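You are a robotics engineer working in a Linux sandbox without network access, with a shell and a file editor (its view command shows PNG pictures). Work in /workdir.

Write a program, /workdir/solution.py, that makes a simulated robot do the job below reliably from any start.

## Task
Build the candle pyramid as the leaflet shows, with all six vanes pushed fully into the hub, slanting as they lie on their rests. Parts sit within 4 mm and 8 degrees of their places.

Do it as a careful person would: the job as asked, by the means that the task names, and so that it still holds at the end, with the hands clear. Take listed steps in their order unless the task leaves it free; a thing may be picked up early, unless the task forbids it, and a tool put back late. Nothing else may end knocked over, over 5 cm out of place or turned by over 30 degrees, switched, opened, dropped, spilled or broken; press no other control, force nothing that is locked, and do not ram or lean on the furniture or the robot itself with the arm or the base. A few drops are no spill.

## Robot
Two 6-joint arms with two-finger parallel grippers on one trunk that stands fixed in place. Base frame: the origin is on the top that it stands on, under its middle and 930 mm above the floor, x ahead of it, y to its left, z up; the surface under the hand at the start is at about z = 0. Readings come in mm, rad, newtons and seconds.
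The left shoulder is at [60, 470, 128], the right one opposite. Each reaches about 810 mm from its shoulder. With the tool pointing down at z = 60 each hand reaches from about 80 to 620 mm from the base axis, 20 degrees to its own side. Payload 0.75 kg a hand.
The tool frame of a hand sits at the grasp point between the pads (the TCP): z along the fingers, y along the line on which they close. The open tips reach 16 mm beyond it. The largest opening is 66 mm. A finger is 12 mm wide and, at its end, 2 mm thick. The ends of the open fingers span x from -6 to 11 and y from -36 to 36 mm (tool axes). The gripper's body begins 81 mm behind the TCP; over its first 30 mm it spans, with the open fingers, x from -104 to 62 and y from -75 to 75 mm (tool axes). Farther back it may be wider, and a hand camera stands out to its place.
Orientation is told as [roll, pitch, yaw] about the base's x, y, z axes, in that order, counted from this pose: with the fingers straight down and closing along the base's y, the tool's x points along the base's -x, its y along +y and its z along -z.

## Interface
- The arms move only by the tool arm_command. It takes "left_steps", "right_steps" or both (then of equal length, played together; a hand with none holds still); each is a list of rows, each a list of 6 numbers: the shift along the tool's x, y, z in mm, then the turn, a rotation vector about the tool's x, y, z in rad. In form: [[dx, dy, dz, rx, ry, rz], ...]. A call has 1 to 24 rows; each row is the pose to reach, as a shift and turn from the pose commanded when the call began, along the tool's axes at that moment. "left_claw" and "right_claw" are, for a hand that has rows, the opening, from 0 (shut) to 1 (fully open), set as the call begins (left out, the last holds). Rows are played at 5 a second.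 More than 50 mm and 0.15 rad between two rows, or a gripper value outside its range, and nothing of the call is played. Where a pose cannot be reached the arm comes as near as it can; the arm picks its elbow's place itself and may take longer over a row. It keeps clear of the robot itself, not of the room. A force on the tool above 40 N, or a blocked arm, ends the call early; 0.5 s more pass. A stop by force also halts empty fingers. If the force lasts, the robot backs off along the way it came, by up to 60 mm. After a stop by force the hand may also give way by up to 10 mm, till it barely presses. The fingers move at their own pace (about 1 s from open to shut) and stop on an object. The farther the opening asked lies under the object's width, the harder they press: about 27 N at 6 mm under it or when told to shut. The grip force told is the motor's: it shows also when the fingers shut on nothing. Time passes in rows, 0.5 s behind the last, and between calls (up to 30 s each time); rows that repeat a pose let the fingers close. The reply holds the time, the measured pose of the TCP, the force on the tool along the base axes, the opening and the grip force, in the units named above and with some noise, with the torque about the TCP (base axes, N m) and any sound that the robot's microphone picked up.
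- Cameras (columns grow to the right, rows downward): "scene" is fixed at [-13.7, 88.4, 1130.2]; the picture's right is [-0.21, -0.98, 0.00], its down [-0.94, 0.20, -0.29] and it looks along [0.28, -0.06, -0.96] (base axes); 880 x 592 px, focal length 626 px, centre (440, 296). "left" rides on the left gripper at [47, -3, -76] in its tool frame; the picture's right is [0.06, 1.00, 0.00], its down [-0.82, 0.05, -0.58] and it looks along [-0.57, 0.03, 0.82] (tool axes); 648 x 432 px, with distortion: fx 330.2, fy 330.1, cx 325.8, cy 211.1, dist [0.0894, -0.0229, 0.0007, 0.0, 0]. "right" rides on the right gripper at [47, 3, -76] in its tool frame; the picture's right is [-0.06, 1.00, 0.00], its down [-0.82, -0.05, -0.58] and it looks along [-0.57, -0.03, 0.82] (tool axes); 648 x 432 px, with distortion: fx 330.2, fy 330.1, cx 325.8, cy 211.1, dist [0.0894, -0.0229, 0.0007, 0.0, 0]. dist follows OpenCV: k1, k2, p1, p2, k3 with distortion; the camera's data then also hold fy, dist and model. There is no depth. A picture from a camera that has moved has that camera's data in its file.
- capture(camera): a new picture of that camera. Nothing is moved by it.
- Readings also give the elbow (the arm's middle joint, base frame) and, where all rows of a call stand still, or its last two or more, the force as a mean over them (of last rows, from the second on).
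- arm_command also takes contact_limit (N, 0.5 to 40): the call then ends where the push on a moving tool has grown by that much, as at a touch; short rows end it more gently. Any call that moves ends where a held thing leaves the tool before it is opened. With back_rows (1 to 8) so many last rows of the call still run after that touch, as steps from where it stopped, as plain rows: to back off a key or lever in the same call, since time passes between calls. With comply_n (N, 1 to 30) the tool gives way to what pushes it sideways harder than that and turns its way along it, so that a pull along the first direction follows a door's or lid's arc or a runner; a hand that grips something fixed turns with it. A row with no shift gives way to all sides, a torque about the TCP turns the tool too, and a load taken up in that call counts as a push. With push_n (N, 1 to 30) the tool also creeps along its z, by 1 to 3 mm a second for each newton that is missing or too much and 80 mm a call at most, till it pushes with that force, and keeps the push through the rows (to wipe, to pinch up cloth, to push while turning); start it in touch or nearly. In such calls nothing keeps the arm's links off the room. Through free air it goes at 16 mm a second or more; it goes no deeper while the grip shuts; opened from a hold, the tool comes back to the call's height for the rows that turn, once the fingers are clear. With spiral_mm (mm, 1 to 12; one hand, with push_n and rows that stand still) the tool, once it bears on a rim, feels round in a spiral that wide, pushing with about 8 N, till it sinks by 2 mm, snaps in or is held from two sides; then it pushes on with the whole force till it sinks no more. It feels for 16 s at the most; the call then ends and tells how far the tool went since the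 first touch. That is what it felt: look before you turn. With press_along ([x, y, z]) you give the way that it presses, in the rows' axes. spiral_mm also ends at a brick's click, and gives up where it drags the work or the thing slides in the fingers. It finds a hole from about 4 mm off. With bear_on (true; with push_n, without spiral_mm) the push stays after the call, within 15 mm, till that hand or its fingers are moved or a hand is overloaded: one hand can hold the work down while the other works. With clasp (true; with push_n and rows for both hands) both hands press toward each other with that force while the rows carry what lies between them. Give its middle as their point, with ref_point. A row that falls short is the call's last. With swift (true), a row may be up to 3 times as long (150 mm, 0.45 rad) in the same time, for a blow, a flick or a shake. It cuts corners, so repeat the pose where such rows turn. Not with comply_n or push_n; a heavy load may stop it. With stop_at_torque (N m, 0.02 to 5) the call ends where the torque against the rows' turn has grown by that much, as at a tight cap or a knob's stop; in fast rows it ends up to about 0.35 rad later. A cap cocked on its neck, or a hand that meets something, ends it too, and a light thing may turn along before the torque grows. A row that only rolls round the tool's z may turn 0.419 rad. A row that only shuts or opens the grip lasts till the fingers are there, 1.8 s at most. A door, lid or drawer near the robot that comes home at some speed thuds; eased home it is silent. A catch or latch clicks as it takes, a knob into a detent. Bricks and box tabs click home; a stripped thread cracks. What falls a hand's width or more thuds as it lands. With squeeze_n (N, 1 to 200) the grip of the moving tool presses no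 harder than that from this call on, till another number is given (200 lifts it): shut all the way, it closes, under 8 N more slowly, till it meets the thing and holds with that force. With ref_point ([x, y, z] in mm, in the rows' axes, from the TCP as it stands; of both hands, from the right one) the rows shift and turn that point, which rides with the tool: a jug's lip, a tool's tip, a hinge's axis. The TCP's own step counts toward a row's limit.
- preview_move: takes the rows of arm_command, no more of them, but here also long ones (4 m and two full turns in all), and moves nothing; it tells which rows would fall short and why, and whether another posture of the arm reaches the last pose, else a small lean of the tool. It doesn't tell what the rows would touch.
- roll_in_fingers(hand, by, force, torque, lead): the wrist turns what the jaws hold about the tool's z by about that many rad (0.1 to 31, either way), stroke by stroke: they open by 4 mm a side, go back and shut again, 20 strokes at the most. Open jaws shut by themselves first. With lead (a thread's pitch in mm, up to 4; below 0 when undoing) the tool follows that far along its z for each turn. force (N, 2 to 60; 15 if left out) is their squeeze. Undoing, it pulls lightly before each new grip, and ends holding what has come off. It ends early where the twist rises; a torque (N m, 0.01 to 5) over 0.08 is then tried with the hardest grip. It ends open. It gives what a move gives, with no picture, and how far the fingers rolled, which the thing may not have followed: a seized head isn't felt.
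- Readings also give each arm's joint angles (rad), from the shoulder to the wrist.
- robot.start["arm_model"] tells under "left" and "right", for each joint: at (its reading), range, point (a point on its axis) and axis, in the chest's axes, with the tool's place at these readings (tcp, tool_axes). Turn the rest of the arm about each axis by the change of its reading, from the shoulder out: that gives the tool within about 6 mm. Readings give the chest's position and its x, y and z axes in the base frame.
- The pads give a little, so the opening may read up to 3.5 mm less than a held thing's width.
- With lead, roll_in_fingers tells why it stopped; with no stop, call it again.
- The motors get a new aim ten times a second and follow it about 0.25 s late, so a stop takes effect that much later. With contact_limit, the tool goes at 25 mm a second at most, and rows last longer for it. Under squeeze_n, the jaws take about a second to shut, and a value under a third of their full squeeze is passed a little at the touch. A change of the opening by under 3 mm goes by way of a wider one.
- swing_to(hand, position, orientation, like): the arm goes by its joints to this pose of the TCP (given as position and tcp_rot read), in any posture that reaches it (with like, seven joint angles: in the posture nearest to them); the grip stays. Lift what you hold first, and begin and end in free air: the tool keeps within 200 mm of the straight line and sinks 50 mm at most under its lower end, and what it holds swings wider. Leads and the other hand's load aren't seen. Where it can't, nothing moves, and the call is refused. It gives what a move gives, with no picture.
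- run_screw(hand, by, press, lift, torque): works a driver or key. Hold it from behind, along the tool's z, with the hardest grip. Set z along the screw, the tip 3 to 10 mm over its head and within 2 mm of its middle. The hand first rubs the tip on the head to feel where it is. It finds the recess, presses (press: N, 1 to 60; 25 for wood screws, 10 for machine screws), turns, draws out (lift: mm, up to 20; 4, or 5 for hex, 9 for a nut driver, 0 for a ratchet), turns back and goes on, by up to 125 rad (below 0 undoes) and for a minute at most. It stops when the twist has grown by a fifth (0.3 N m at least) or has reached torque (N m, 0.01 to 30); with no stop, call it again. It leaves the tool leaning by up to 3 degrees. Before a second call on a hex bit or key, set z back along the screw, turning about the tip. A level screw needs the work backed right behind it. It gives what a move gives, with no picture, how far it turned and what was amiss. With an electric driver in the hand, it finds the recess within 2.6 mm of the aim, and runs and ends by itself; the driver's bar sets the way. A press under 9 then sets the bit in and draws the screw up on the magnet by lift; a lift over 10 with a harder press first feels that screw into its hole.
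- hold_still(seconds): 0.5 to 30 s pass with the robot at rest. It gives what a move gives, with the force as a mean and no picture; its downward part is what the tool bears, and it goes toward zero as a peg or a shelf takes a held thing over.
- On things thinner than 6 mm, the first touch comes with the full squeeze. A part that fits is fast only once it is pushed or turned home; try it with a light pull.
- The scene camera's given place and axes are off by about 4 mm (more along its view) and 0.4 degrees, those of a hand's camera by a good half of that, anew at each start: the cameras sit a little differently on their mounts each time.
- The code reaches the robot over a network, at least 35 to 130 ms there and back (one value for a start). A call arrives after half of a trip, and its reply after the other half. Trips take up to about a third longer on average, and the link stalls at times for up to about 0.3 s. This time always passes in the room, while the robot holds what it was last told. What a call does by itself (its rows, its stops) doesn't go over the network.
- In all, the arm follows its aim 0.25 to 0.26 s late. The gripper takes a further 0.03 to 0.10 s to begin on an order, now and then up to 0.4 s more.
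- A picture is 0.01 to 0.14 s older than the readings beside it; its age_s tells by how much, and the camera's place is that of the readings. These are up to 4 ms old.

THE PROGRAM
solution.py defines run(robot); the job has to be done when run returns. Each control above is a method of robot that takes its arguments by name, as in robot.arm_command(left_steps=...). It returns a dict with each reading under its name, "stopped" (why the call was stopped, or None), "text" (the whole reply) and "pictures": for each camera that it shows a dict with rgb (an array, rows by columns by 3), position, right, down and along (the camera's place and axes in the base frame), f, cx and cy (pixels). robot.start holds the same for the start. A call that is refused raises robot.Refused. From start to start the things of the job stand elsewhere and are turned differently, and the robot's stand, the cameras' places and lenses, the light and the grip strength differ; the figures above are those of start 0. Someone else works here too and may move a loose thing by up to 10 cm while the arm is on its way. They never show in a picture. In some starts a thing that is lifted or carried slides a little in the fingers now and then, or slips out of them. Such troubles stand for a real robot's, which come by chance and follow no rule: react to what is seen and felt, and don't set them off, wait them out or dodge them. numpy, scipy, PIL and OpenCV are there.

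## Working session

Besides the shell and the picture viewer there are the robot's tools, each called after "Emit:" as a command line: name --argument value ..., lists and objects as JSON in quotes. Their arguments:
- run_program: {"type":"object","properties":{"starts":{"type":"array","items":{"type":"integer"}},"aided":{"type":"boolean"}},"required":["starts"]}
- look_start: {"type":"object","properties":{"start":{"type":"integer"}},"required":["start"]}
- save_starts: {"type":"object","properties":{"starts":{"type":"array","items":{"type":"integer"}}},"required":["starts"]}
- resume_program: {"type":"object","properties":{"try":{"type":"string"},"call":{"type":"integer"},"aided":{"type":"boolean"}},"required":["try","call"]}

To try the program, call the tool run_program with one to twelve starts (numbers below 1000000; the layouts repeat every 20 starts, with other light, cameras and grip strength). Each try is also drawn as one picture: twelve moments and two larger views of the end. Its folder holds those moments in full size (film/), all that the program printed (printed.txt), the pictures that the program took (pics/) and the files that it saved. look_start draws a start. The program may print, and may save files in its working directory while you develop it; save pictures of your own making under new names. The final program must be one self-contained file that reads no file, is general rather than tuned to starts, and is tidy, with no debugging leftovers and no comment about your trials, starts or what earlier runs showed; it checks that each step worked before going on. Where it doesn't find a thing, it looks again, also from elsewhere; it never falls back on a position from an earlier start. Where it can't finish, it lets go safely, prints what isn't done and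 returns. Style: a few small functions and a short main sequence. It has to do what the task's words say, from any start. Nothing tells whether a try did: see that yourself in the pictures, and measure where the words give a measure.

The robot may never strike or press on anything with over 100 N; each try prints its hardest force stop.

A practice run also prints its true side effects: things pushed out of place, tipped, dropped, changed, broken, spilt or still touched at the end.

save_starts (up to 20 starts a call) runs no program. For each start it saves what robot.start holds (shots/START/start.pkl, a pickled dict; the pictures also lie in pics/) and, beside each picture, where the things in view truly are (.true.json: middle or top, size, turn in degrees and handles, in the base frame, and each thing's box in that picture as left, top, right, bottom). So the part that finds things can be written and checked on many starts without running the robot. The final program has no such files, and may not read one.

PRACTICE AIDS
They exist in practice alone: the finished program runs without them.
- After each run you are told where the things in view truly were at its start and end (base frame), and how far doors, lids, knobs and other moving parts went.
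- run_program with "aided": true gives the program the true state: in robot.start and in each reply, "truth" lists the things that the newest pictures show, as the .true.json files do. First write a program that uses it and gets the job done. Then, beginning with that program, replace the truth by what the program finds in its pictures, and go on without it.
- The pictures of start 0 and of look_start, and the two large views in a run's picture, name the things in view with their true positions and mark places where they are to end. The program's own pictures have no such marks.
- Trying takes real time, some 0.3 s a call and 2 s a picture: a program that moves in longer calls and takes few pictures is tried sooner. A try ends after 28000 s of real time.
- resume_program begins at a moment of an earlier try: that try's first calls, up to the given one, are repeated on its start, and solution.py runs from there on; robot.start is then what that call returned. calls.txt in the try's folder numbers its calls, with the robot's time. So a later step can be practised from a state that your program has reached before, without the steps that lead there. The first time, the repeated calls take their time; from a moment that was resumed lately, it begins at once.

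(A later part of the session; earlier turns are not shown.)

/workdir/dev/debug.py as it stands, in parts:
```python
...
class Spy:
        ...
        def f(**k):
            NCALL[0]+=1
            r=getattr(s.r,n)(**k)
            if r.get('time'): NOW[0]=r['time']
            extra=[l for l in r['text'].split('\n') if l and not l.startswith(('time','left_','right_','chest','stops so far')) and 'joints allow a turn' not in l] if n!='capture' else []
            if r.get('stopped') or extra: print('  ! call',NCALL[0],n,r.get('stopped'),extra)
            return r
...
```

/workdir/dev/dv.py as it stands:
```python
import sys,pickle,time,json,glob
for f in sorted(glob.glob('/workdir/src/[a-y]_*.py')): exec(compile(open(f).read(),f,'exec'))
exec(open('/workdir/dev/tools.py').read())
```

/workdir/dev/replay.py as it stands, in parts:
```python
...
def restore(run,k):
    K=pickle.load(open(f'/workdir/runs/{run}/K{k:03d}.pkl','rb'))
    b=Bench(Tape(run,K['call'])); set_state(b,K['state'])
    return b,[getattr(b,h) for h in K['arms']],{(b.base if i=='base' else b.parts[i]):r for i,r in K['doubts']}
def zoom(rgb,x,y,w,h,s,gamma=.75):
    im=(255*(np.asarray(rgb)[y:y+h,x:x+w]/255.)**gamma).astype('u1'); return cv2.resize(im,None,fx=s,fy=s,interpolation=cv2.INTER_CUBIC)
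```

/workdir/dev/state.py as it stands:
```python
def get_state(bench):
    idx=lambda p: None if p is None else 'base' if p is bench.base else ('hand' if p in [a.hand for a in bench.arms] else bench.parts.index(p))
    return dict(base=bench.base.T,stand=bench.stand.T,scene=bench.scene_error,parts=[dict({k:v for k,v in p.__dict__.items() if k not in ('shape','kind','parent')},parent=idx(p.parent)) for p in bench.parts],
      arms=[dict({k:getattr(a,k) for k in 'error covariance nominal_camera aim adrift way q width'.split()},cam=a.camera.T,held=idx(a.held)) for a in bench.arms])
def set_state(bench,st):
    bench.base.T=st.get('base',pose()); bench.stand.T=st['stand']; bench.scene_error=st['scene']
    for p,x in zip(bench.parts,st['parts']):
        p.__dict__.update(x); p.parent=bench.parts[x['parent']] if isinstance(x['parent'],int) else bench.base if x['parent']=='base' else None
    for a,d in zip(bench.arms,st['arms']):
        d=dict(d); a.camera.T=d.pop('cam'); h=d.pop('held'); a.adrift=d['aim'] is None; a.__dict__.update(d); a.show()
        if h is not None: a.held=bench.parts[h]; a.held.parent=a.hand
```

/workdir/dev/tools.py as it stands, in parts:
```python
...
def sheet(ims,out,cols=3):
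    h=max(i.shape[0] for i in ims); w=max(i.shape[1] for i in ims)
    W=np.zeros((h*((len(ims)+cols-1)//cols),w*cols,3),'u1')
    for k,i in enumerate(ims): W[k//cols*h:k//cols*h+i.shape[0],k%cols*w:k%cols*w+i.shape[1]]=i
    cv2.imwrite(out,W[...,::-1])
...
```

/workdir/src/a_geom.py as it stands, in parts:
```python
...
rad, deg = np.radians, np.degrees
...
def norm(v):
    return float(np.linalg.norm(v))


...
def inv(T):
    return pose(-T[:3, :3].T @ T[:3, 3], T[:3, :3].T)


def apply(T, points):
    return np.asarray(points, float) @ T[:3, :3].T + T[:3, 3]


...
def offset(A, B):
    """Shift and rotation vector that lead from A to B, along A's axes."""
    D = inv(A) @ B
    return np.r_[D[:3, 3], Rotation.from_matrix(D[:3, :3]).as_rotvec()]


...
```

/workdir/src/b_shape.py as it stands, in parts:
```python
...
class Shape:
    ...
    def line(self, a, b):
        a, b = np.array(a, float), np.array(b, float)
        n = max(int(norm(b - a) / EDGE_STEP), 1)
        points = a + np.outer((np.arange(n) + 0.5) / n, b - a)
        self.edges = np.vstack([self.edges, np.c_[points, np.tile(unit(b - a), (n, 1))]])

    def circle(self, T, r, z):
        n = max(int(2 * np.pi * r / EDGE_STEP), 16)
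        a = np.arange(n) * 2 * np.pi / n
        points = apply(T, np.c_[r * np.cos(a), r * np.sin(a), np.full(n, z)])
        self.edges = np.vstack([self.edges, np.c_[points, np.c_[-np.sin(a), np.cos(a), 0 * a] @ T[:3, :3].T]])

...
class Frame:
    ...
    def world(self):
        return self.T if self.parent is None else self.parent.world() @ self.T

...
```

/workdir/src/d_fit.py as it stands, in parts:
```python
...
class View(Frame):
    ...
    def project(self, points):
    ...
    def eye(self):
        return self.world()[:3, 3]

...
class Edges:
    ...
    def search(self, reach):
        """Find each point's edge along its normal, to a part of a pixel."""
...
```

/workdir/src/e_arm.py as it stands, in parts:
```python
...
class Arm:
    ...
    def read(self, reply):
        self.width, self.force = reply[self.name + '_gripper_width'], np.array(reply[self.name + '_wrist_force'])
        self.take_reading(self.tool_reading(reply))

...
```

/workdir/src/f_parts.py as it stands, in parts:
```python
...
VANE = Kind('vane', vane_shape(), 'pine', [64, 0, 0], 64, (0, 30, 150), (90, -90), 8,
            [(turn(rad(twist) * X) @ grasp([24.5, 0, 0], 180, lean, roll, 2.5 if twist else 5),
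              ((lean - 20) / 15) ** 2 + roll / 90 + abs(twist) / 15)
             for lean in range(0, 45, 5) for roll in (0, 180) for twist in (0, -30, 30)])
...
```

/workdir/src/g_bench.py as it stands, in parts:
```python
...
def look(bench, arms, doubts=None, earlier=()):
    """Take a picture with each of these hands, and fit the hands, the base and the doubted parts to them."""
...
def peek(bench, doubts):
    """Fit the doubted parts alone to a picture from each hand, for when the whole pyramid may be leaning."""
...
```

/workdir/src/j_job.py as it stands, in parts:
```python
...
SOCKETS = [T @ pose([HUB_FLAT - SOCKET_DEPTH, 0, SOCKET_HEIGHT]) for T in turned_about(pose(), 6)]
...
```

```bash
cd /workdir; for s in 64 65 68 69 70 71 72 73 74 75 78 79; do W=260 dev/ev.sh 018_start$s | grep -E "^(####|van|pre)" ; done | cut -c1-230 | head -150
```

```text
#### 018_start64
van10 c372 t496: raz90/lean20/dn g6.7 > 11.7 7.3 3.0 -0.4 T0.3
van11 c418 t551: raz90/lean20/dn g7.1 > 12.4 8.6 6.0 -0.6 T0.2
van12 c464 t608: raz90/lean20/dn g6.7 > 12.4 7.7 1.9 1.1 -0.1 T0.2
van13 c514 t670: raz90/lean20/dn g6.8 > 14.3! > 12.1 8.2 1.2 0.1 T0.4
van14 c566 t733: raz90/lean20/dn g6.9 > 12.1 12.7 > 12.4 12.0 > 13.1 12.8 > 12.7 8.6 2.5 0.3 T0.3
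van15 c639 t811: raz90/lean15/dn g6.8 > 10.8 5.8 3.8 0.1 T0.2 T0.7 T0.5 T0.9 T0.7 T0.4 T-0.3 <The pyramid is built.>
#### 018_start65
van10 c370 t528: raz90/lean20/dn g6.8 > 12.7 12.7 > 11.9 12.2 > 10.6 3.9 2.5 2.4 0.0 T0.4
van11 c438 t601: raz90/lean20/dn g6.6 > 12.5 9.4 2.4 -0.2 T0.4
van12 c484 t660: raz90/lean20/dn g7.0 > 12.9 12.7 > 12.2 8.7 1.3 0.0 T0.3
van13 c539 t726: raz90/lean20/dn g6.7 > 11.8 8.5 2.6 0.3 T0.4
van14 c585 t786: raz90/lean20/dn g6.6 > 13.2 12.8 > 12.7 9.1 4.8 2.4 0.6 T0.5
van15 c643 t852: raz90/lean20/dn g6.9 > 12.6 12.6 > 12.8 10.3 4.0 0.2 T0.3 T0.1 T0.8 T1.0 T0.6 T0.9 T-0.4 <The pyramid is built.>
#### 018_start68
van10 c404 t537: raz90/lean20/dn g6.9 > 12.3 12.1 > 12.7 12.6 > 12.5 12.7 > 13.4 12.4 > 12.7 12.4 > 12.8 8.8 1.2 0.4 T1.0
van11 c496 t623: raz90/lean20/dn g7.0 > 12.5 12.6 > 12.8 12.9 > 11.6 8.2 6.6 3.2 2.0 -0.1 T0.0
van12 c566 t695: raz90/lean20/dn g6.9 > 13.0 12.4 > 12.0 9.0 5.1 0.1 T0.1
van13 c621 t757: raz90/lean20/dn g6.7 > 12.7 10.1 7.5 0.2 T0.7
van14 c667 t813: raz90/lean20/dn g6.9 > 11.9 12.4 > 12.5 12.2 > 12.6 11.9 > 12.2 12.1 > 14.1 > 13.7 > 13.0 12.7 <the vane does not go into its hole>
van14 c737 t874: > 13.3 12.9 > 12.7 13.1 > 13.1 12.4 > 13.4 13.1 > 13.3 13.2 > 13.1 12.7 > 13.1 12.9 <the vane does not go into its hole>
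van14 c806 t925: > 13.1 13.3 > 12.8 12.8 > 11.5 7.9 1.1 1.2 0.4 T0.7
van15 c868 t985: raz90/lean20/dn g10.0 > 10.4 3.8 0.1 T0.2 T0.9 T-0.3 T0.7 T1.0 T0.5 T-0.1 <The pyramid is built.>
#### 018_start69
van10 c356 t471: raz90/lean20/dn g6.9 > 11.3 6.1 -1.0 T0.4
van11 c399 t522: raz90/lean20/dn g7.0 > 8.7 0.4 T0.8
van12 c439 t573: raz90/lean20/dn g7.0 > 11.2 6.5 0.0 T0.3
van13 c482 t628: raz90/lean20/dn g6.8 > 11.3 6.5 0.0 F3.1 <the vane is not home in its seat>
van13 c512 t662: F5.3
pre13 c514 t664: T0.1 T1.0 T0.6 T0.2 g0.0 T0.3 T1.2 T0.4 T0.1
van14 c540 t702: raz90/lean20/dn g6.7 > 10.6 1.7 -0.1 F2.9 <the vane is not home in its seat>
van14 c570 t736: rNONE <staging None cpu1.8> <no grasp for the vane>
van15 c572 t738: raz90/lean25/dn g7.2 > 22.1! > 15.8! > 13.9! > 17.0! > 15.4! > 15.8! > 21.1! <the vane does not go into its hole>
van15 c627 t796: <the right arm cannot reach>
van15 c635 t804: <no way to put the vane in>
van15 c635 t804: <staging aside> <no place to lay the vane down>
van15 c635 t804: <no way to put the vane in>
van15 c635 t804: <staging aside> <no place to lay the vane down>
van15 c635 t804: <no way to put the vane in>
van15 c635 t804: <staging aside> <no place to lay the vane down>
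van15 c635 t804: <no way to put the vane in>
van15 c635 t804: <staging aside> <no place to lay the vane down>
van15 c635 t804: <no way to put the vane in>
van15 c635 t804: <staging aside> <no place to lay the vane down>
van15 c635 t804: <no way to put the vane in>
van15 c635 t804: <staging aside> <no place to lay the vane down>
van15 c635 t804: <no way to put the vane in>
van15 c635 t804: <staging aside> <no place to lay the vane down>
van15 c635 t804: <no way to put the vane in>
van15 c635 t804: <staging aside> <no place to lay the vane down>
van15 c635 t804: <no way to put the vane in>
van15 c635 t804: <staging aside> <no place to lay the vane down> <Stopped: the vane step could not be finished> <staging aside> <While clearing the hands: no place to lay the vane> <Not in place: 2 x vane>
#### 018_start70
van10 c516 t796: raz90/lean20/dn g6.9 > 9.9 3.0 0.1 T0.4
van11 c559 t850: raz90/lean20/dn g6.9 > 12.8 12.7 > 13.8 > 13.6 > 14.3 > 13.5 13.3 > 14.2! > 14.2 <the vane does not go into its hole>
van11 c620 t907: > 12.7 12.7 > 14.2! > 12.4 9.0 4.5 -0.3 T-0.1
van12 c674 t961: raz90/lean20/dn g6.9 > 12.8 12.7 > 12.3 9.0 1.8 0.2 T0.5
van13 c729 t1024: raz90/lean20/dn g6.9 > 12.5 8.4 2.4 -0.1 T0.5
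van14 c775 t1081: raz90/lean20/dn g7.9 > 12.9 10.7 3.8 0.3 T0.5
van15 c821 t1144: raz90/lean20/dn g7.0 > 12.8 12.5 > 10.7 4.1 -0.1 T0.3 T0.4 T-0.1 T0.1 T0.3 T0.6 T0.3 <The pyramid is built.>
#### 018_start71
van10 c375 t509: raz90/lean20/dn g6.9 > 9.8 1.6 -0.3 T-1.9
van11 c418 t565: raz90/lean20/dn g6.9 > 10.2 1.2 -0.5 F1.4 <the vane is not home in its seat>
van11 c448 t601: F3.9
pre11 c450 t603: T0.9 T0.3 g0.1 T1.0 T0.1
van12 c476 t642: raz90/lean20/dn g6.9 > 9.3 <the right arm cannot reach>
van12 c494 t669: <no way to put the vane in>
van12 c494 t669: <staging aside> <no place to lay the vane down>
van12 c494 t669: <no way to put the vane in>
van12 c494 t669: <staging aside> <no place to lay the vane down>
van12 c494 t669: <no way to put the vane in>
van12 c494 t669: <staging aside> <no place to lay the vane down>
van12 c494 t669: <no way to put the vane in>
van12 c494 t669: <staging aside> <no place to lay the vane down>
van12 c494 t669: <no way to put the vane in>
van12 c494 t669: <staging aside> <no place to lay the vane down>
van12 c494 t669: <no way to put the vane in>
van12 c494 t669: <staging aside> <no place to lay the vane down>
van12 c494 t669: <no way to put the vane in>
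van12 c494 t669: <staging aside> <no place to lay the vane down>
van12 c494 t669: <no way to put the vane in>
van12 c494 t669: <staging aside> <no place to lay the vane down>
van12 c494 t669: <no way to put the vane in>
van12 c494 t669: <staging aside> <no place to lay the vane down>
van12 c494 t669: <no way to put the vane in>
van12 c494 t669: <staging aside> <no place to lay the vane down>
van12 c494 t669: <no way to put the vane in>
van12 c494 t669: <staging aside> <no place to lay the vane down> <Stopped: the vane step could not be finished> <staging aside> <While clearing the hands: no place to lay the vane> <Not in place: 4 x vane>
#### 018_start72
van10 c363 t504: raz90/lean20/dn g6.8 > 10.9 5.5 5.1 5.0 F9.3
pre10 c398 t543: F8.4 g0.0 F3.0 <a vane is not fully in after a push>
pre10 c411 t561: F3.3 g0.0 T0.2
van11 c437 t600: raz90/lean20/dn g6.9 > 11.3 6.6 0.0 T0.5
van12 c480 t659: raz90/lean20/dn g7.1 > 12.0 6.9 6.0 4.7 4.5 F5.6
pre12 c518 t701: T0.3 T0.7 F5.5 g0.1 T0.3 T0.7 T0.4
van13 c544 t740: raz90/lean20/dn g7.0 > 12.3 6.5 -0.2 T0.3
van14 c587 t800: raz90/lean20/dn g6.8 > 12.8 12.8 > 13.0 13.2 > 12.6 12.9 > 11.8 8.3 7.2 7.2 6.2 6.4 F5.7
pre14 c656 t864: T0.6 T1.0 T1.0 T0.2 F5.2 g0.0 T0.6 T1.0 T0.8 T0.1 F3.6 <a vane is not fully in after a push>
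pre14 c669 t882: T0.6 T1.1 T0.5 T0.3 F3.8 g0.2 T0.6 T0.9 T0.5 T0.2 F1.8 <a vane is not fully in after a push>
pre14 c682 t900: T0.6 T0.4 T0.4 T0.4 F2.0 g0.0 T0.6 T0.3 T0.4 T0.4 T0.4
van15 c708 t940: raz90/lean20/dn g7.2 > 9.3 1.0 T1.0 T-0.0 T0.7 T1.3 T0.6 T0.3 T-0.0 <The pyramid is built.>
#### 018_start73
van10 c373 t499: raz90/lean20/dn g6.7 > 12.8 12.7 > 12.1 6.7 4.7 3.9 4.1 F5.7
pre10 c420 t545: F5.7 g0.2 T0.4
van11 c446 t584: raz90/lean20/dn g6.6 > 11.9 8.4 3.3 0.4 T0.5
van12 c492 t641: raz90/lean20/dn g6.9 > 11.3 6.4 5.6 5.8 F5.2
pre12 c527 t679: T0.2 T0.3 F4.8 g0.0 T0.5 T0.3 T1.3
van13 c553 t720: raz90/lean20/dn g6.9 > 12.2 8.1 1.2 0.1 T0.4
van14 c599 t778: raz90/lean20/dn g6.8 > 13.7! > 13.1 13.2 > 13.3 13.3 > 12.8 13.1 > 13.2 13.5 > 13.2 13.3 > 13.1 13.2 <the vane does not go into its hole>
van14 c672 t846: > 13.2 12.9 > 13.3 12.9 > 13.0 12.8 > 13.2 13.0 > 13.4 13.2 > 14.5 > 13.3 13.2 <the vane does not go into its hole>
van14 c738 t899: > 13.0 12.6 > 12.5 13.0 > 14.2! > 13.0 12.6 > 12.9 12.2 > 13.3 12.5 > 13.1 13.5 <the vane does not go into its hole>
van14 c804 t953: <staging aside> <no place to lay the vane down>
van14 c804 t953: > 13.4 13.3 > 12.6 8.5 8.4 6.9 6.4 F6.7
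pre14 c844 t987: T0.4 T1.6 F2.4 T0.2 F6.3 g0.1 T0.4 T1.6 F2.6 T0.3 F5.7 <a vane is not fully in after a push>
pre14 c857 t1004: T0.4 T2.0 F2.2 T0.5 F6.0 g0.0 T0.4 F2.7 F2.3 T0.5 F4.1 <a vane is not fully in after a push>
pre14 c870 t1022: T0.4 F1.7 F2.0 T0.7 F4.3 g0.0 T0.4 F1.9 F2.1 T0.8 F3.3 <a vane is not fully in after a push>
pre14 c883 t1039: T0.4 F1.4 F2.8 T0.2 F2.9 g0.0 T0.4 T1.3 F2.7 T0.2 T1.3
van15 c909 t1080: raz90/lean20/dn g6.5 > 13.7! > 12.3 12.3 > 12.2 12.4 > 12.2 12.3 > 12.3 9.0 2.4 -0.0 T0.2 T0.1 T0.5 F2.4 T0.8 T1.9 T0.1
pre12 c1018 t1218: T0.4 F1.7 F3.3 T0.7 T1.0 T0.7 g0.0 T0.7 F1.6 F1.9 T0.7 T1.0 T0.9 <a vane is not fully in after a push>
pre12 c1031 t1237: T0.8 F1.8 F2.0 T1.4 T1.1 T0.9 g0.0 T0.6 F1.7 T0.2 T1.2 T1.4 T0.9
#### 018_start74
van10 c403 t568: raz90/lean20/dn g6.7 > 11.8 8.7 2.8 -0.3 T0.4
van11 c449 t620: raz90/lean20/dn g6.8 > 11.9 8.9 4.4 1.1 0.4 T0.4
van12 c499 t678: raz90/lean20/dn g6.8 > 11.6 8.2 3.1 0.2 T0.3
van13 c545 t734: raz90/lean20/dn g6.6 > 13.0 12.6 > 12.7 9.9 4.3 0.5 T0.4
van14 c600 t798: raz90/lean20/dn g9.2 > 12.6 9.8 3.2 -0.0 T0.3
van15 c646 t855: raz144/lean36/dn g9.4 > 11.2 8.9 8.4 2.9 2.6 F4.1
pre15 c684 t897: T1.3 T-0.2 T0.2 T0.5 T0.3 F4.2 g0.2 F2.4 T-0.2 T0.5 T0.5 T0.4 F3.2 <a vane is not fully in after a push>
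pre15 c697 t914: T1.1 T-0.1 T0.4 T-0.1 T0.4 F3.5 g0.2 T1.2 T-0.1 T-0.1 T-0.1 T0.3 F2.0 <a vane is not fully in after a push>
pre15 c710 t930: T1.4 T-0.1 T-0.1 T0.3 T0.3 T1.8 g0.0 T0.7 T0.0 T-0.1 T0.3 T0.4 T1.1 T0.4 T-0.2 T-0.5 T0.5 T0.5 T1.1 <The pyramid is built.>
#### 018_start75
#### 018_start78
van10 c415 t534: raz90/lean20/dn g7.0 > 11.9 8.4 1.6 -0.3 T0.1
van11 c461 t588: raz90/lean20/dn g6.9 > 11.9 7.8 2.0 0.1 T0.2
van12 c507 t644: raz90/lean20/dn g7.0 > 13.1 12.8 > 12.9 13.0 > 13.1 10.0 4.1 -0.1 T0.4
van13 c571 t714: raz90/lean20/dn g6.9 > 13.0 12.4 > 13.1 12.8 > 12.3 8.4 1.5 0.5 T0.2
van14 c635 t784: raz90/lean20/dn g6.8 > 10.8 7.0 0.4 T0.3
van15 c678 t840: raz90/lean20/dn g6.8 > 10.0 5.7 -0.1 T0.1 T0.1 T1.6 T-0.7 T0.6 T0.9 T-0.3 <The pyramid is built.>
#### 018_start79
van10 c437 t595: raz90/lean20/dn g6.5 > 9.8 2.9 -0.3 T0.3
van11 c480 t655: raz90/lean20/dn g6.7 > 10.8 4.1 -0.2 T0.1
van12 c523 t712: raz90/lean20/dn g7.0 > 10.7 2.3 0.7 F2.3 <the vane is not home in its seat>
van12 c553 t748: T0.6
van13 c568 t772: raz90/lean20/dn g6.7 > 12.6 11.9 > 11.0 6.9 3.7 0.2 T0.6
van14 c623 t839: raz90/lean20/dn g6.5 > 9.7 0.0 T0.5
van15 c663 t896: raz90/lean20/dn g6.7 > 9.8 2.2 0.0 T0.1 T0.4 T1.7 T1.2 T0.7 T1.0 T-0.1 <The pyramid is built.>
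```

```bash
cd /workdir; awk '/state before vane 14/{f=1} /state before vane 15/{f=0} f' runs/018_start68/printed.txt | grep -E "peek|run_in|look" | sed -E 's/ cpu.*//; s/marks [0-9.\/]+ base [0-9.]+//' | cut -c1-210 | head -64
```

```text
 look165 c669 t817 r 1.0mm 0.05d  | vane 0.85/110 d0.9,0.7 [ -30.4 -262.2   29.2] tilt0.5 yaw-90.5
   run_in 12 miss [-1.4  0.8  0.3] aside []
 look166 c679 t832 l 1.8mm 0.29d r 1.0mm 0.05d  | vane 0.75/222 d1.4,1.7 [-20.  -26.4 198.9] tilt3.6 yaw-122.5 | hub 0.82/136 d0.1,0.5 [  0.3   0.3 166.2] tilt3.1 yaw117.4
   run_in 4 miss [-0.2 -0.6 -0.1] aside []
 look167 c682 t835 l 0.6mm 0.07d r 0.8mm 0.08d  | vane 0.76/220 d0.7,1.3 [-13.9 -21.4 186.8] tilt3.2 yaw-122.2 | hub 0.82/138 d0.2,0.5 [  0.5   0.4 166.2] tilt2.8 yaw117.7
   run_in -3.5 miss [-0.7  0.   0.8] aside [[ 0. -0.  0.]]
 peek168 c685 t838 | vane 0.76/205 d0.8,0.6 | hub 0.72/114 d2.2,2.8 => short 11.9 aside 1.3 rot [0.9 2.9 0.4] miss [ 0.5 -0.3 -0. ] 
 peek169 c688 t839 | vane 0.81/229 d1.2,0.3 | hub 0.81/151 d3.1,1.9 => short 12.4 aside 0.2 rot [-1.1 -0.7 -1.1] miss [ 0.1 -0.   0. ] 
 look170 c691 t841 l 0.3mm 0.03d r 1.1mm 0.09d  | vane 0.83/239 d0.5,1.0 [-14.7 -24.2 176.6] tilt3.5 yaw-120.8 | hub 0.82/160 d0.1,1.4 [  0.5   0.2 166.1] tilt2.8 yaw117.7
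   run_in -3.5 miss [-1.2 -0.3  0.8] aside [[-0.2  0.1 -0. ]]
 peek171 c694 t844 | vane 0.79/209 d0.8,0.3 | hub 0.88/143 d1.4,2.8 => short 12.5 aside 0.7 rot [0.9 2.8 0.4] miss [-0.1  0.1 -0. ] 
 peek172 c697 t845 | vane 0.75/209 d1.1,0.6 | hub 0.74/136 d2.6,1.0 => short 12.2 aside 1.0 rot [-0.3 -0.4 -0.3] miss [ 0. -0.  0.] 
 look173 c700 t847 l 0.2mm 0.02d r 1.1mm 0.10d  | vane 0.81/236 d0.7,1.0 [-13.9 -26.5 176.8] tilt3.3 yaw-121.9 | hub 0.79/164 d0.1,1.3 [  0.5   0.3 166.2] tilt2.3 yaw118.1
   run_in -3.5 miss [-0.6  0.8  1.5] aside [[ 0.3 -0.2  0. ]]
 peek174 c703 t850 | vane 0.76/208 d1.0,0.1 | hub 0.84/142 d2.5,1.5 => short 12.6 aside 0.7 rot [0.8 4.  0.3] miss [-0.1  0.  -0. ] 
 peek175 c706 t851 | vane 0.72/194 d0.5,0.6 | hub 0.69/140 d2.1,0.9 => short 11.9 aside 0.7 rot [-0.3  0.2 -0.6] miss [-0.4  0.2 -0. ] 
 look176 c709 t853 l 0.0mm 0.01d r 1.4mm 0.10d  | vane 0.76/200 d0.8,0.6 [-14.  -26.2 175.9] tilt3.0 yaw-121.4 | hub 0.76/162 d0.0,1.1 [  0.6   0.3 166.2] tilt2.3 yaw117.8
   run_in -3.5 miss [-0.7  0.3  1.4] aside [[ 0.1 -0.   0. ]]
 peek177 c712 t856 | vane 0.74/203 d0.5,0.2 | hub 0.83/137 d2.1,2.1 => short 12.2 aside 0.4 rot [ 1.1  3.5 -0.2] miss [ 0.1 -0.1  0. ] 
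 peek178 c715 t858 | vane 0.79/216 d1.0,0.4 | hub 0.72/153 d3.2,1.2 => short 12.1 aside 0.3 rot [ 0.1 -0.8  0.5] miss [ 0.1 -0.   0. ] 
 look179 c718 t859 l 0.1mm 0.00d r 1.1mm 0.04d  | vane 0.77/202 d0.3,0.6 [-13.7 -24.7 176.2] tilt2.6 yaw-122.1 | hub 0.78/164 d0.1,0.5 [  0.5   0.2 166.2] tilt2.3 yaw117.5
   run_in -3.5 miss [-2.2  0.5  0.3] aside [[-0.6  0.4 -0. ]]
 peek180 c721 t862 | vane 0.72/202 d0.8,0.1 | hub 0.77/150 d2.3,0.9 => short 14.1 aside 2.2 rot [-0.1  5.4  0.9] miss [-1.   0.7 -0. ] 
 look181 c724 t864 l 0.0mm 0.01d r 0.9mm 0.05d  | vane 0.83/219 d0.2,0.0 [-16.3 -24.  177.4] tilt2.4 yaw-123.1 | hub 0.80/168 d0.1,0.2 [  0.6   0.3 166.3] tilt2.5 yaw116.8
   run_in -3.5 miss [-0.9 -0.3  0.7] aside [[ 0.8 -0.5  0. ]]
 peek182 c727 t867 | vane 0.80/227 d1.0,0.1 | hub 0.75/158 d1.9,1.7 => short 13.7 aside 1.1 rot [ 0.7  3.6 -0.9] miss [-0.6  0.4 -0. ] 
 look183 c730 t868 l 0.0mm 0.01d r 1.0mm 0.08d  | vane 0.80/223 d0.1,0.3 [-15.6 -25.1 178.1] tilt2.2 yaw-121.9 | hub 0.77/179 d0.4,1.3 [  0.9   0.3 166.2] tilt2.6 yaw116.8
   run_in -3.5 miss [-0.6  0.5  1.2] aside [[-0.6  0.4 -0. ]]
 peek184 c733 t871 | vane 0.75/201 d1.4,0.4 | hub 0.79/168 d1.7,1.6 => short 13.0 aside 0.2 rot [0.6 3.6 0.7] miss [-0.1  0.1 -0. ] 
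 peek185 c736 t873 | vane 0.77/202 d0.9,0.2 | hub 0.78/166 d1.8,1.4 => short 12.7 aside 0.1 rot [ 0.2 -1.   0.5] miss [-0.  0. -0.] 
   run_in 12 miss [-1.8 -0.2  0.1] aside []
 look186 c742 t879 l 1.1mm 0.27d r 1.2mm 0.06d  | vane 0.72/173 d0.3,0.4 [-21.3 -28.  195.9] tilt4.7 yaw-123.9 | hub 0.93/133 d0.6,1.7 [  0.3   0.2 166.1] tilt2.4 yaw116.9
   run_in 4 miss [-1.2  0.3  1.1] aside []
 look187 c745 t882 l 0.3mm 0.04d r 0.8mm 0.06d  | vane 0.70/162 d0.1,0.1 [-15.3 -21.3 187.1] tilt3.6 yaw-123.0 | hub 0.94/136 d0.1,1.0 [  0.3   0.4 166.2] tilt2.2 yaw117.9
   run_in -3.5 miss [-0.1 -0.6  0.9] aside [[ 0. -0.  0.]]
 peek188 c748 t885 | vane 0.72/161 d1.0,0.1 | hub 0.81/130 d1.9,2.0 => short 13.3 aside 0.8 rot [0.3 3.2 0. ] miss [ 0.5 -0.3  0. ] 
 peek189 c751 t887 | vane 0.66/138 d1.2,0.2 | hub 0.72/128 d2.9,1.6 => short 12.9 aside 1.0 rot [-0.2 -1.6  0.4] miss [ 0.5 -0.3  0. ] 
 look190 c754 t888 l 0.1mm 0.01d r 1.0mm 0.07d  | vane 0.71/159 d0.3,0.4 [-13.3 -25.1 175.5] tilt2.4 yaw-122.1 | hub 0.92/157 d0.1,0.9 [  0.4   0.4 166.3] tilt2.3 yaw117.3
   run_in -3.5 miss [-0.7  1.4  1. ] aside [[-0.2  0.1 -0. ]]
 peek191 c757 t892 | vane 0.71/155 d0.9,0.4 | hub 0.77/130 d3.0,2.7 => short 12.7 aside 0.3 rot [0.7 2.9 1.1] miss [-0.1  0.  -0. ] 
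 peek192 c760 t893 | vane 0.67/137 d1.3,0.4 | hub 0.83/128 d4.1,1.4 => short 13.1 aside 0.7 rot [-0.5 -1.  -0.6] miss [-0.5  0.3 -0. ] 
 look193 c763 t895 l 0.1mm 0.02d r 1.0mm 0.06d  | vane 0.70/156 d0.3,0.4 [-14.4 -25.4 175.4] tilt2.9 yaw-122.6 | hub 0.83/155 d0.1,0.4 [  0.5   0.3 166.3] tilt2.2 yaw117.4
   run_in -3.5 miss [-0.4 -0.2  1.2] aside [[ 0.3 -0.2  0. ]]
 peek194 c766 t898 | vane 0.71/159 d1.1,0.3 | hub 0.82/146 d1.8,2.2 => short 13.1 aside 0.2 rot [ 0.5  3.4 -0.3] miss [ 0.1 -0.1  0. ] 
 peek195 c769 t899 | vane 0.63/131 d1.2,0.3 | hub 0.76/137 d3.0,1.7 => short 12.4 aside 0.4 rot [ 0.1 -1.7  0.1] miss [ 0.1 -0.1  0. ] 
 look196 c772 t901 l 0.1mm 0.01d r 1.2mm 0.05d  | vane 0.71/157 d0.1,0.4 [-13.4 -25.2 175.8] tilt2.4 yaw-122.0 | hub 0.92/158 d0.1,1.1 [  0.4   0.3 166.3] tilt2.4 yaw117.3
   run_in -3.5 miss [-1.3  0.2  0.7] aside [[ 0.1 -0.   0. ]]
 peek197 c775 t904 | vane 0.71/161 d1.1,0.2 | hub 0.91/139 d1.9,1.5 => short 13.4 aside 1.0 rot [0.4 3.7 0.7] miss [-0.3  0.2 -0. ] 
 peek198 c778 t905 | vane 0.66/134 d1.0,0.6 | hub 0.85/126 d3.1,0.9 => short 13.1 aside 0.8 rot [-0.4 -0.7  0.1] miss [-0.3  0.2 -0. ] 
 look199 c781 t907 l 0.1mm 0.01d r 1.2mm 0.07d  | vane 0.71/157 d0.3,0.6 [-13.2 -25.1 174.6] tilt3.1 yaw-123.0 | hub 0.89/156 d0.3,0.5 [  0.7   0.2 166.3] tilt2.4 yaw117.2
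   run_in -3.5 miss [-1.1  1.1  1. ] aside [[-0.6  0.4 -0. ]]
 peek200 c784 t910 | vane 0.72/156 d1.0,0.2 | hub 0.89/138 d3.0,1.6 => short 13.3 aside 1.2 rot [ 0.7  3.7 -0. ] miss [-0.5  0.3 -0. ] 
 peek201 c787 t912 | vane 0.66/135 d0.7,0.4 | hub 0.81/126 d4.0,1.5 => short 13.2 aside 1.4 rot [ 0.2 -0.9 -0.8] miss [-0.8  0.5 -0. ] 
 look202 c790 t913 l 0.1mm 0.01d r 1.1mm 0.06d  | vane 0.72/160 d0.3,0.2 [-14.9 -24.1 176. ] tilt2.5 yaw-121.5 | hub 0.90/156 d0.1,1.2 [  0.8   0.2 166.2] tilt2.6 yaw117.3
   run_in -3.5 miss [0.3 0.6 2. ] aside [[ 0.8 -0.5  0. ]]
 peek203 c793 t916 | vane 0.73/159 d0.8,0.8 | hub 0.74/137 d3.3,2.6 => short 13.1 aside 0.4 rot [-0.3  3.6 -1. ] miss [ 0.2 -0.1  0. ] 
 peek204 c796 t918 | vane 0.64/130 d0.9,0.3 | hub 0.75/126 d3.6,2.4 => short 12.7 aside 0.2 rot [ 0.5 -2.5 -0. ] miss [ 0.1 -0.1  0. ] 
 look205 c799 t919 l 0.0mm 0.01d r 1.3mm 0.05d  | vane 0.71/162 d0.2,0.7 [-13.7 -25.2 174.8] tilt3.2 yaw-121.6 | hub 0.88/159 d0.1,1.2 [  0.7   0.3 166.3] tilt2.7 yaw117.3
   run_in -3.5 miss [-0.   0.3  1.2] aside [[-0.6  0.4 -0. ]]
 peek206 c802 t922 | vane 0.71/151 d0.6,0.3 | hub 0.79/140 d3.1,3.1 => short 13.1 aside 0.1 rot [ 0.4  2.5 -1. ] miss [ 0.1 -0.1  0. ] 
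 peek207 c805 t924 | vane 0.64/131 d1.1,0.2 | hub 0.73/133 d2.8,2.3 => short 12.9 aside 0.2 rot [-0.2 -2.  -0.5] miss [ 0.1 -0.1  0. ] 
   run_in 12 miss [-0.8 -0.2 -0.1] aside []
 look208 c811 t930 l 1.4mm 0.29d r 1.5mm 0.10d  | vane 0.78/193 d0.2,0.2 [-18.  -28.8 196. ] tilt3.3 yaw-121.0 | hub 0.80/127 d0.3,1.5 [  0.9   0.3 166.1] tilt2.3 yaw119.6
   run_in 4 miss [-0.8 -0.   0.4] aside []
```

```bash
cd /workdir; cat dev/replay.py; cat dev/tools.py; ls runs/018_start68/pics | sed -n '1,5p;300,306p'; sed -n '710,716p' runs/018_start68/calls.txt | cut -c1-200
```

```text
"Replay the saved looks of a run offline."
exec(open('/workdir/dev/dv.py').read())
exec(open('/workdir/dev/state.py').read())
def picfiles(run):
    "call number -> picture file (without ending)"
    calls=[int(l.split()[0]) for l in open(f'/workdir/runs/{run}/calls.txt') if 'capture' in l]
    fs=sorted((f[:-4] for f in glob.glob(f'/workdir/runs/{run}/pics/*.png') if not os.path.basename(f).startswith('000')),key=lambda f:int(os.path.basename(f).split('_')[0]))
    return dict(zip(calls[::-1],fs[::-1]))
def picture(run,call):
    f=picfiles(run)[call]; p=json.load(open(f+'.json')); p['rgb']=cv2.imread(f+'.png')[...,::-1]; return p
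class Tape:
    def __init__(s,run,call): s.start=pickle.load(open('/workdir/shots/0/start.pkl','rb')); s.call=call; s.run=run
    def capture(s,camera):
        s.call+=1; assert picfiles(s.run)[s.call].endswith(camera); return dict(pictures={camera:picture(s.run,s.call)})
def restore(run,k):
    K=pickle.load(open(f'/workdir/runs/{run}/K{k:03d}.pkl','rb'))
    b=Bench(Tape(run,K['call'])); set_state(b,K['state'])
    return b,[getattr(b,h) for h in K['arms']],{(b.base if i=='base' else b.parts[i]):r for i,r in K['doubts']}
def zoom(rgb,x,y,w,h,s,gamma=.75):
    im=(255*(np.asarray(rgb)[y:y+h,x:x+w]/255.)**gamma).astype('u1'); return cv2.resize(im,None,fx=s,fy=s,interpolation=cv2.INTER_CUBIC)
import pickle,time,json,glob,os
np.set_printoptions(precision=2,suppress=True,linewidth=170)
BC={s:c for c,ss in {(360,-60):(0,7,18),(310,-10):(1,19),(310,40):(2,3,4,5,8,11,12,16,17),(360,-10):(6,9,10,13),(310,-60):(14,15)}.items() for s in ss}
def draw(e,scale=1,crop=None):
    im=e.view.rgb.astype('u1'); x0=y0=0
    if crop: x0,y0,x1,y1=crop; im=im[y0:y1,x0:x1]
    im=cv2.resize(im,None,fx=scale,fy=scale,interpolation=cv2.INTER_CUBIC)
    px=e.view.project(e.points()); good=(e.weight>.15)&(abs(e.misses())<1.1) if hasattr(e,'found') else np.ones(len(px),bool)
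    for p,g_ in zip(px,good):
        q=(p-[x0,y0]+.5)*scale-.5
        if abs(q).max()<1e4: cv2.circle(im,(int(q[0]*16),int(q[1]*16)),14,(0,255,0) if g_ else (0,80,255),-1,cv2.LINE_AA,4)
    return im
def sheet(ims,out,cols=3):
    h=max(i.shape[0] for i in ims); w=max(i.shape[1] for i in ims)
    W=np.zeros((h*((len(ims)+cols-1)//cols),w*cols,3),'u1')
    for k,i in enumerate(ims): W[k//cols*h:k//cols*h+i.shape[0],k%cols*w:k%cols*w+i.shape[1]]=i
    cv2.imwrite(out,W[...,::-1])
def read_pose(r,h): return pose(r[h+'_position'],Rotation.from_euler('xyz',r[h+'_tcp_rot']).as_matrix()@POINTING_DOWN)
000_left.json
000_left.png
000_right.json
000_right.png
000_scene.json
385_left.png
386_right.json
386_right.png
388_left.json
388_left.png
389_right.json
389_right.png
710 856.0 s arm_command
711 856.0 s capture
712 856.0 s capture
713 857.5 s arm_command
714 857.6 s capture
715 857.6 s capture
716 859.3 s arm_command
```

```bash
cd /workdir; cat > /tmp/z1.py <<'E'
exec(open('/workdir/dev/replay.py').read())
import sys
run=sys.argv[1]; ims=[]
for k in map(int,sys.argv[2:]):
    b,arms,d=restore(run,k)
    fit=peek(b,d)
    vane=b.right.held; tip=vane.world()[:3,3]
    for v in fit.views:
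        x,y=v.project(tip[None])[0].astype(int); r=26 if v is fit.views[0] else 44
        im=zoom(v.rgb,x-r,y-r,2*r,2*r,330/(2*r)); ims.append(im)
sheet(ims,'/tmp/z.png',4)
E
OMP_NUM_THREADS=1 python3 /tmp/z1.py 018_start68 177 178 180 184 185 195
```

```text
(no output)
```

View /tmp/z.png

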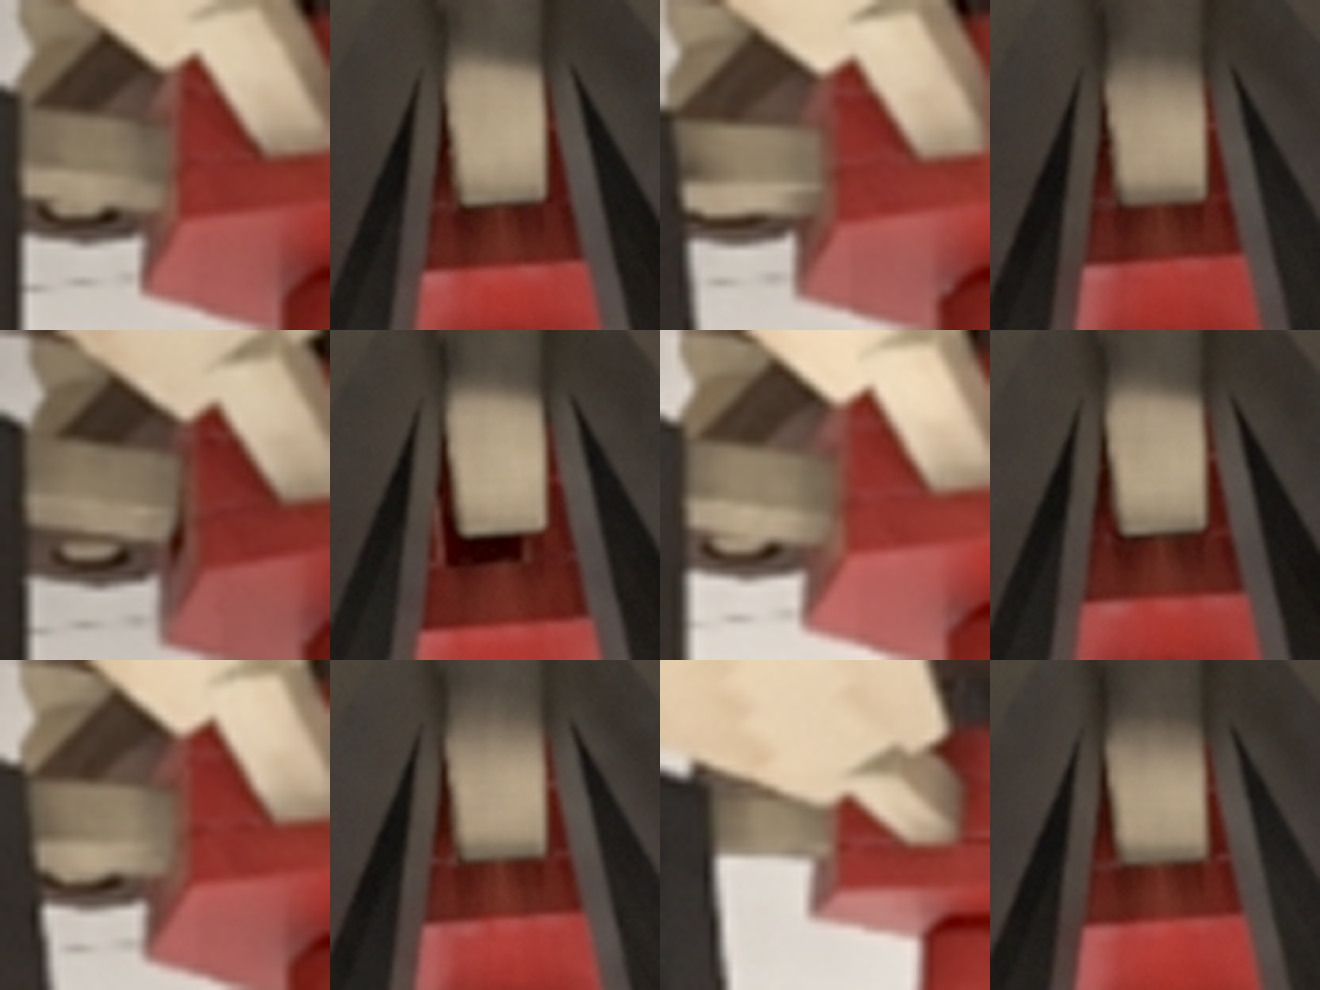

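```bash
cd /workdir; cat > /tmp/z2.py <<'E'
exec(open('/workdir/dev/replay.py').read())
import sys
ims=[]
for run,k in [('018_start68',166),('018_start68',167),('018_start68',165),('018_start64',None)]:
    if k is None: continue
    b,arms,d=restore(run,k)
    fit=look(b,arms,d)
    vane=[p for p in d if p.kind is VANE][0]; tip=vane.world()[:3,3]
    for v in fit.views:
        x,y=v.project(tip[None])[0].astype(int); r=int(11*v.f[0]/norm(tip-v.eye()))
        im=zoom(v.rgb,x-r,y-r,2*r,2*r,420/(2*r)); 
        c=apply(vane.world(),np.array([[0,a,b_] for a,b_ in ((4,3.8),(4,-3.8),(-4,-3.8),(-4,3.8))]))
        for p in v.project(c):
            q=(p-[x-r,y-r]+.5)*420/(2*r)-.5; cv2.circle(im,(int(q[0]),int(q[1])),2,(0,255,0),-1)
        ims.append(im)
sheet(ims,'/tmp/z.png',3)
E
OMP_NUM_THREADS=1 python3 /tmp/z2.py
```

```text
(no output)
```

View /tmp/z.png

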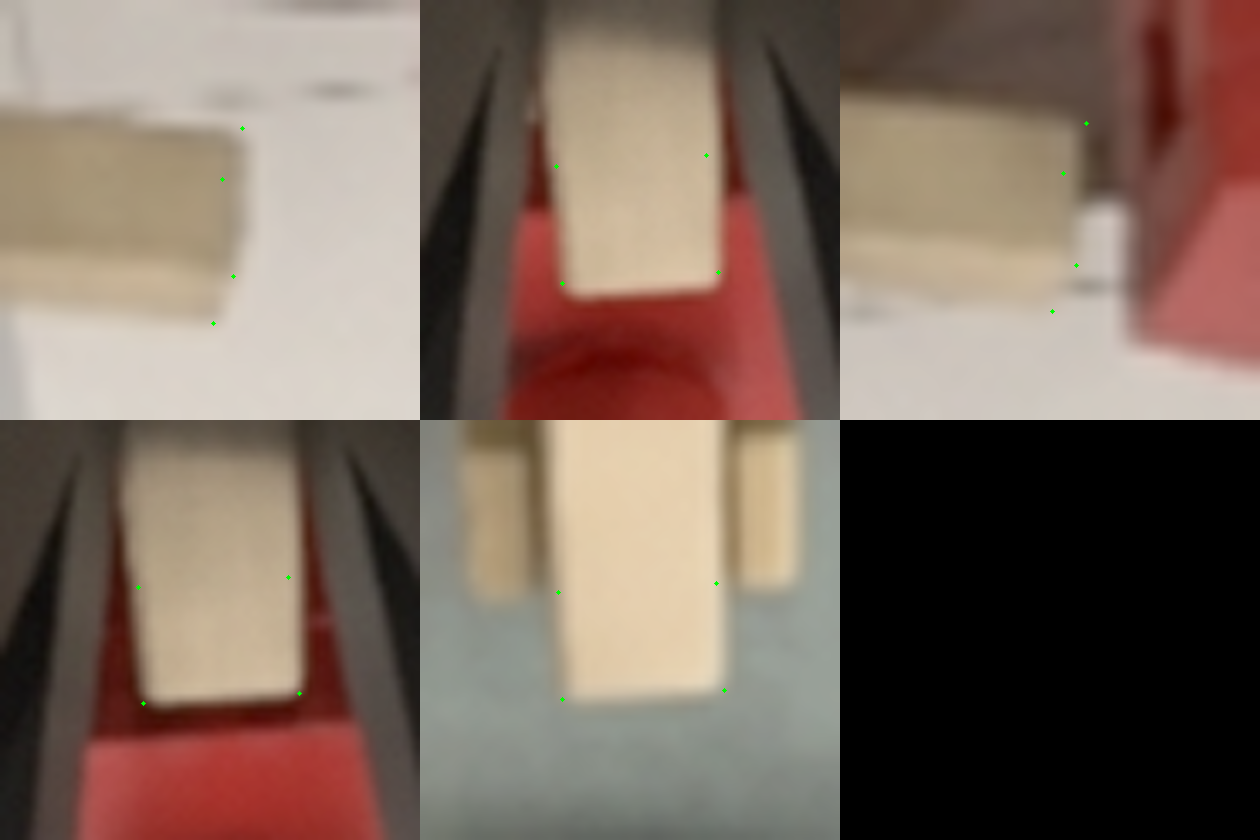

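```bash
cd /workdir; cat > dev/strokes.py <<'E'
"strokes.py OUT RUN... : replay the vane peeks; signed offsets in the socket's frame"
exec(open('/workdir/dev/replay.py').read())
import sys,re
rows=[]
for run in sys.argv[2:]:
    part=None; n=0; stroke=0
    for l in open(f'/workdir/runs/{run}/printed.txt'):
        l=l.strip()
        if l.startswith('== state'): part=l.split()[3:5]
        if l.startswith('run_in -'): n=0; stroke+=1
        m=re.match(r'peek(\d+)',l)
        if m and part[0]=='vane':
            n+=1; logged=float(re.search(r'short (\S+)',l)[1]); r=dict(run=run,part=part[1],stroke=stroke,n=n,logged=logged,rej='REJ' in l,k=int(m[1]))
            if n<=2:
                b,arms,d=restore(run,int(m[1])); v=b.right.held; H=b.hub.world(); peek(b,d)
                S=min(b.hub.world()@np.array(SOCKETS),key=lambda T:norm(offset(T,v.world())[3:]))
                r.update(off=offset(S,v.world()),hub=offset(H@inv(b.hub.world())@S,S),tiltS=deg(S[2,:2]))
            rows.append(r)
pickle.dump(rows,open(sys.argv[1],'wb'))
E
cat dev/dv.py; export OMP_NUM_THREADS=1; (python3 dev/strokes.py /tmp/s1.pkl 018_start{64,65,68,69,70} &  python3 dev/strokes.py /tmp/s2.pkl 018_start{71,72,73,74,78,79}; wait) 2>&1 | tail -5
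```

```text
import sys,pickle,time,json,glob
for f in sorted(glob.glob('/workdir/src/[a-y]_*.py')): exec(compile(open(f).read(),f,'exec'))
exec(open('/workdir/dev/tools.py').read())
```

```bash
cd /workdir; ls -la /tmp/s1.pkl /tmp/s2.pkl dev/strokes.py; ps aux | grep strokes | head -3
```

```text
-rw-r--r-- 1 agent agent 43654 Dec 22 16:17 /tmp/s1.pkl
-rw-r--r-- 1 agent agent 40626 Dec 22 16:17 /tmp/s2.pkl
-rw-r--r-- 1 agent agent   996 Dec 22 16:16 dev/strokes.py
agent     3303  0.0  0.0   4320  2672 ?        S    16:26   0:00 grep strokes
```

```bash
cd /workdir; cat > /tmp/an.py <<'E'
import pickle,numpy as np,itertools,sys
import matplotlib
E
cat > /tmp/an.py <<'E'
import pickle,numpy as np,itertools,sys,cv2
np.set_printoptions(precision=2,suppress=True,linewidth=170)
rows=sum((pickle.load(open(f,'rb')) for f in sys.argv[1:]),[])
S=[list(g) for k,g in itertools.groupby(rows,key=lambda r:(r['run'],r['stroke']))]
im=np.full((700,1400,3),255,'u1')
tab=[]
for g in S:
    ok=min(r['logged'] for r in g if not r['rej'] or r is g[0])<10.8
    a=g[0]; tab.append((ok,*a['off'][:3],*np.degrees(a['off'][3:]),*a['hub'][:3],int(a['part']),*(g[1]['off'][:3] if len(g)>1 else [np.nan]*3)))
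tab=np.array(tab,float)
for ok in (1,0):
    t=tab[tab[:,0]==ok]; print(ok,len(t)); print(' med',np.nanmedian(t[:,1:],0)); print(' q15',np.nanpercentile(t[:,1:],15,0)); print(' q85',np.nanpercentile(t[:,1:],85,0))
for part in range(10,16): t=tab[tab[:,10]==part]; print(part,len(t),t[:,0].mean().round(2),np.median(t[:,1:10],0))
for j,(cx,cy) in enumerate(((2,3),(1,3))):
    o=np.array([350+700*j,350]); x0=[0,12][j]
    for v in range(-3,4):
        cv2.line(im,(o[0]+v*100,20),(o[0]+v*100,680),(200,200,200) if v else (0,0,0)); cv2.line(im,(o[0]-330,350+v*100),(o[0]+330,350+v*100),(200,200,200) if v else (0,0,0))
    for r in tab:
        cv2.circle(im,(int(o[0]+100*np.clip(r[cx]-x0,-3.3,3.3)),int(o[1]-100*np.clip(r[cy],-3.3,3.3))),5,(0,160,0) if r[0] else (0,0,220),-1)
cv2.imwrite('/tmp/z.png',im)
E
python3 /tmp/an.py /tmp/s1.pkl /tmp/s2.pkl
```

```text
1 62
 med [11.82 -0.03 -0.05  0.17  3.63  0.12 -1.44 -0.17 -0.02 12.    7.88  0.09  0.12]
 q15 [10.27 -0.22 -0.29 -0.31  2.16 -0.63 -2.41 -0.52 -0.28 10.    2.98 -0.18 -0.12]
 q85 [12.56  0.29  0.17  0.67  4.76  1.14 -0.5   0.19  0.32 14.    9.02  0.33  0.37]
0 87
 med [13.08 -0.12 -0.63  0.38  3.65  0.19 -2.09 -0.21  0.16 14.   12.73  0.02 -0.34]
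 q15 [12.58 -0.53 -1.24 -0.29  2.85 -0.92 -2.99 -0.79 -0.09 11.   12.35 -0.5  -0.75]
 q85 [14.1   0.76  0.03  0.9   5.42  1.05 -1.38  0.14  0.37 14.1  13.19  0.46 -0.07]
10 19 0.58 [11.93  0.09 -0.39 -0.28  2.76  0.4  -1.3  -0.15  0.  ]
11 22 0.5 [12.51 -0.03 -0.25  0.15  4.6   0.05 -1.71 -0.14  0.08]
12 16 0.69 [12.24 -0.18  0.07  0.26  4.76  0.22 -1.88 -0.3   0.21]
13 15 0.67 [12.49  0.02 -0.09  0.48  4.07  0.07 -2.48 -0.42  0.31]
14 55 0.18 [13.04 -0.08 -0.47  0.53  3.27  0.01 -2.03 -0.15  0.15]
15 22 0.41 [12.48 -0.17 -0.19  0.26  2.7   0.21 -1.64 -0.16 -0.11]
```

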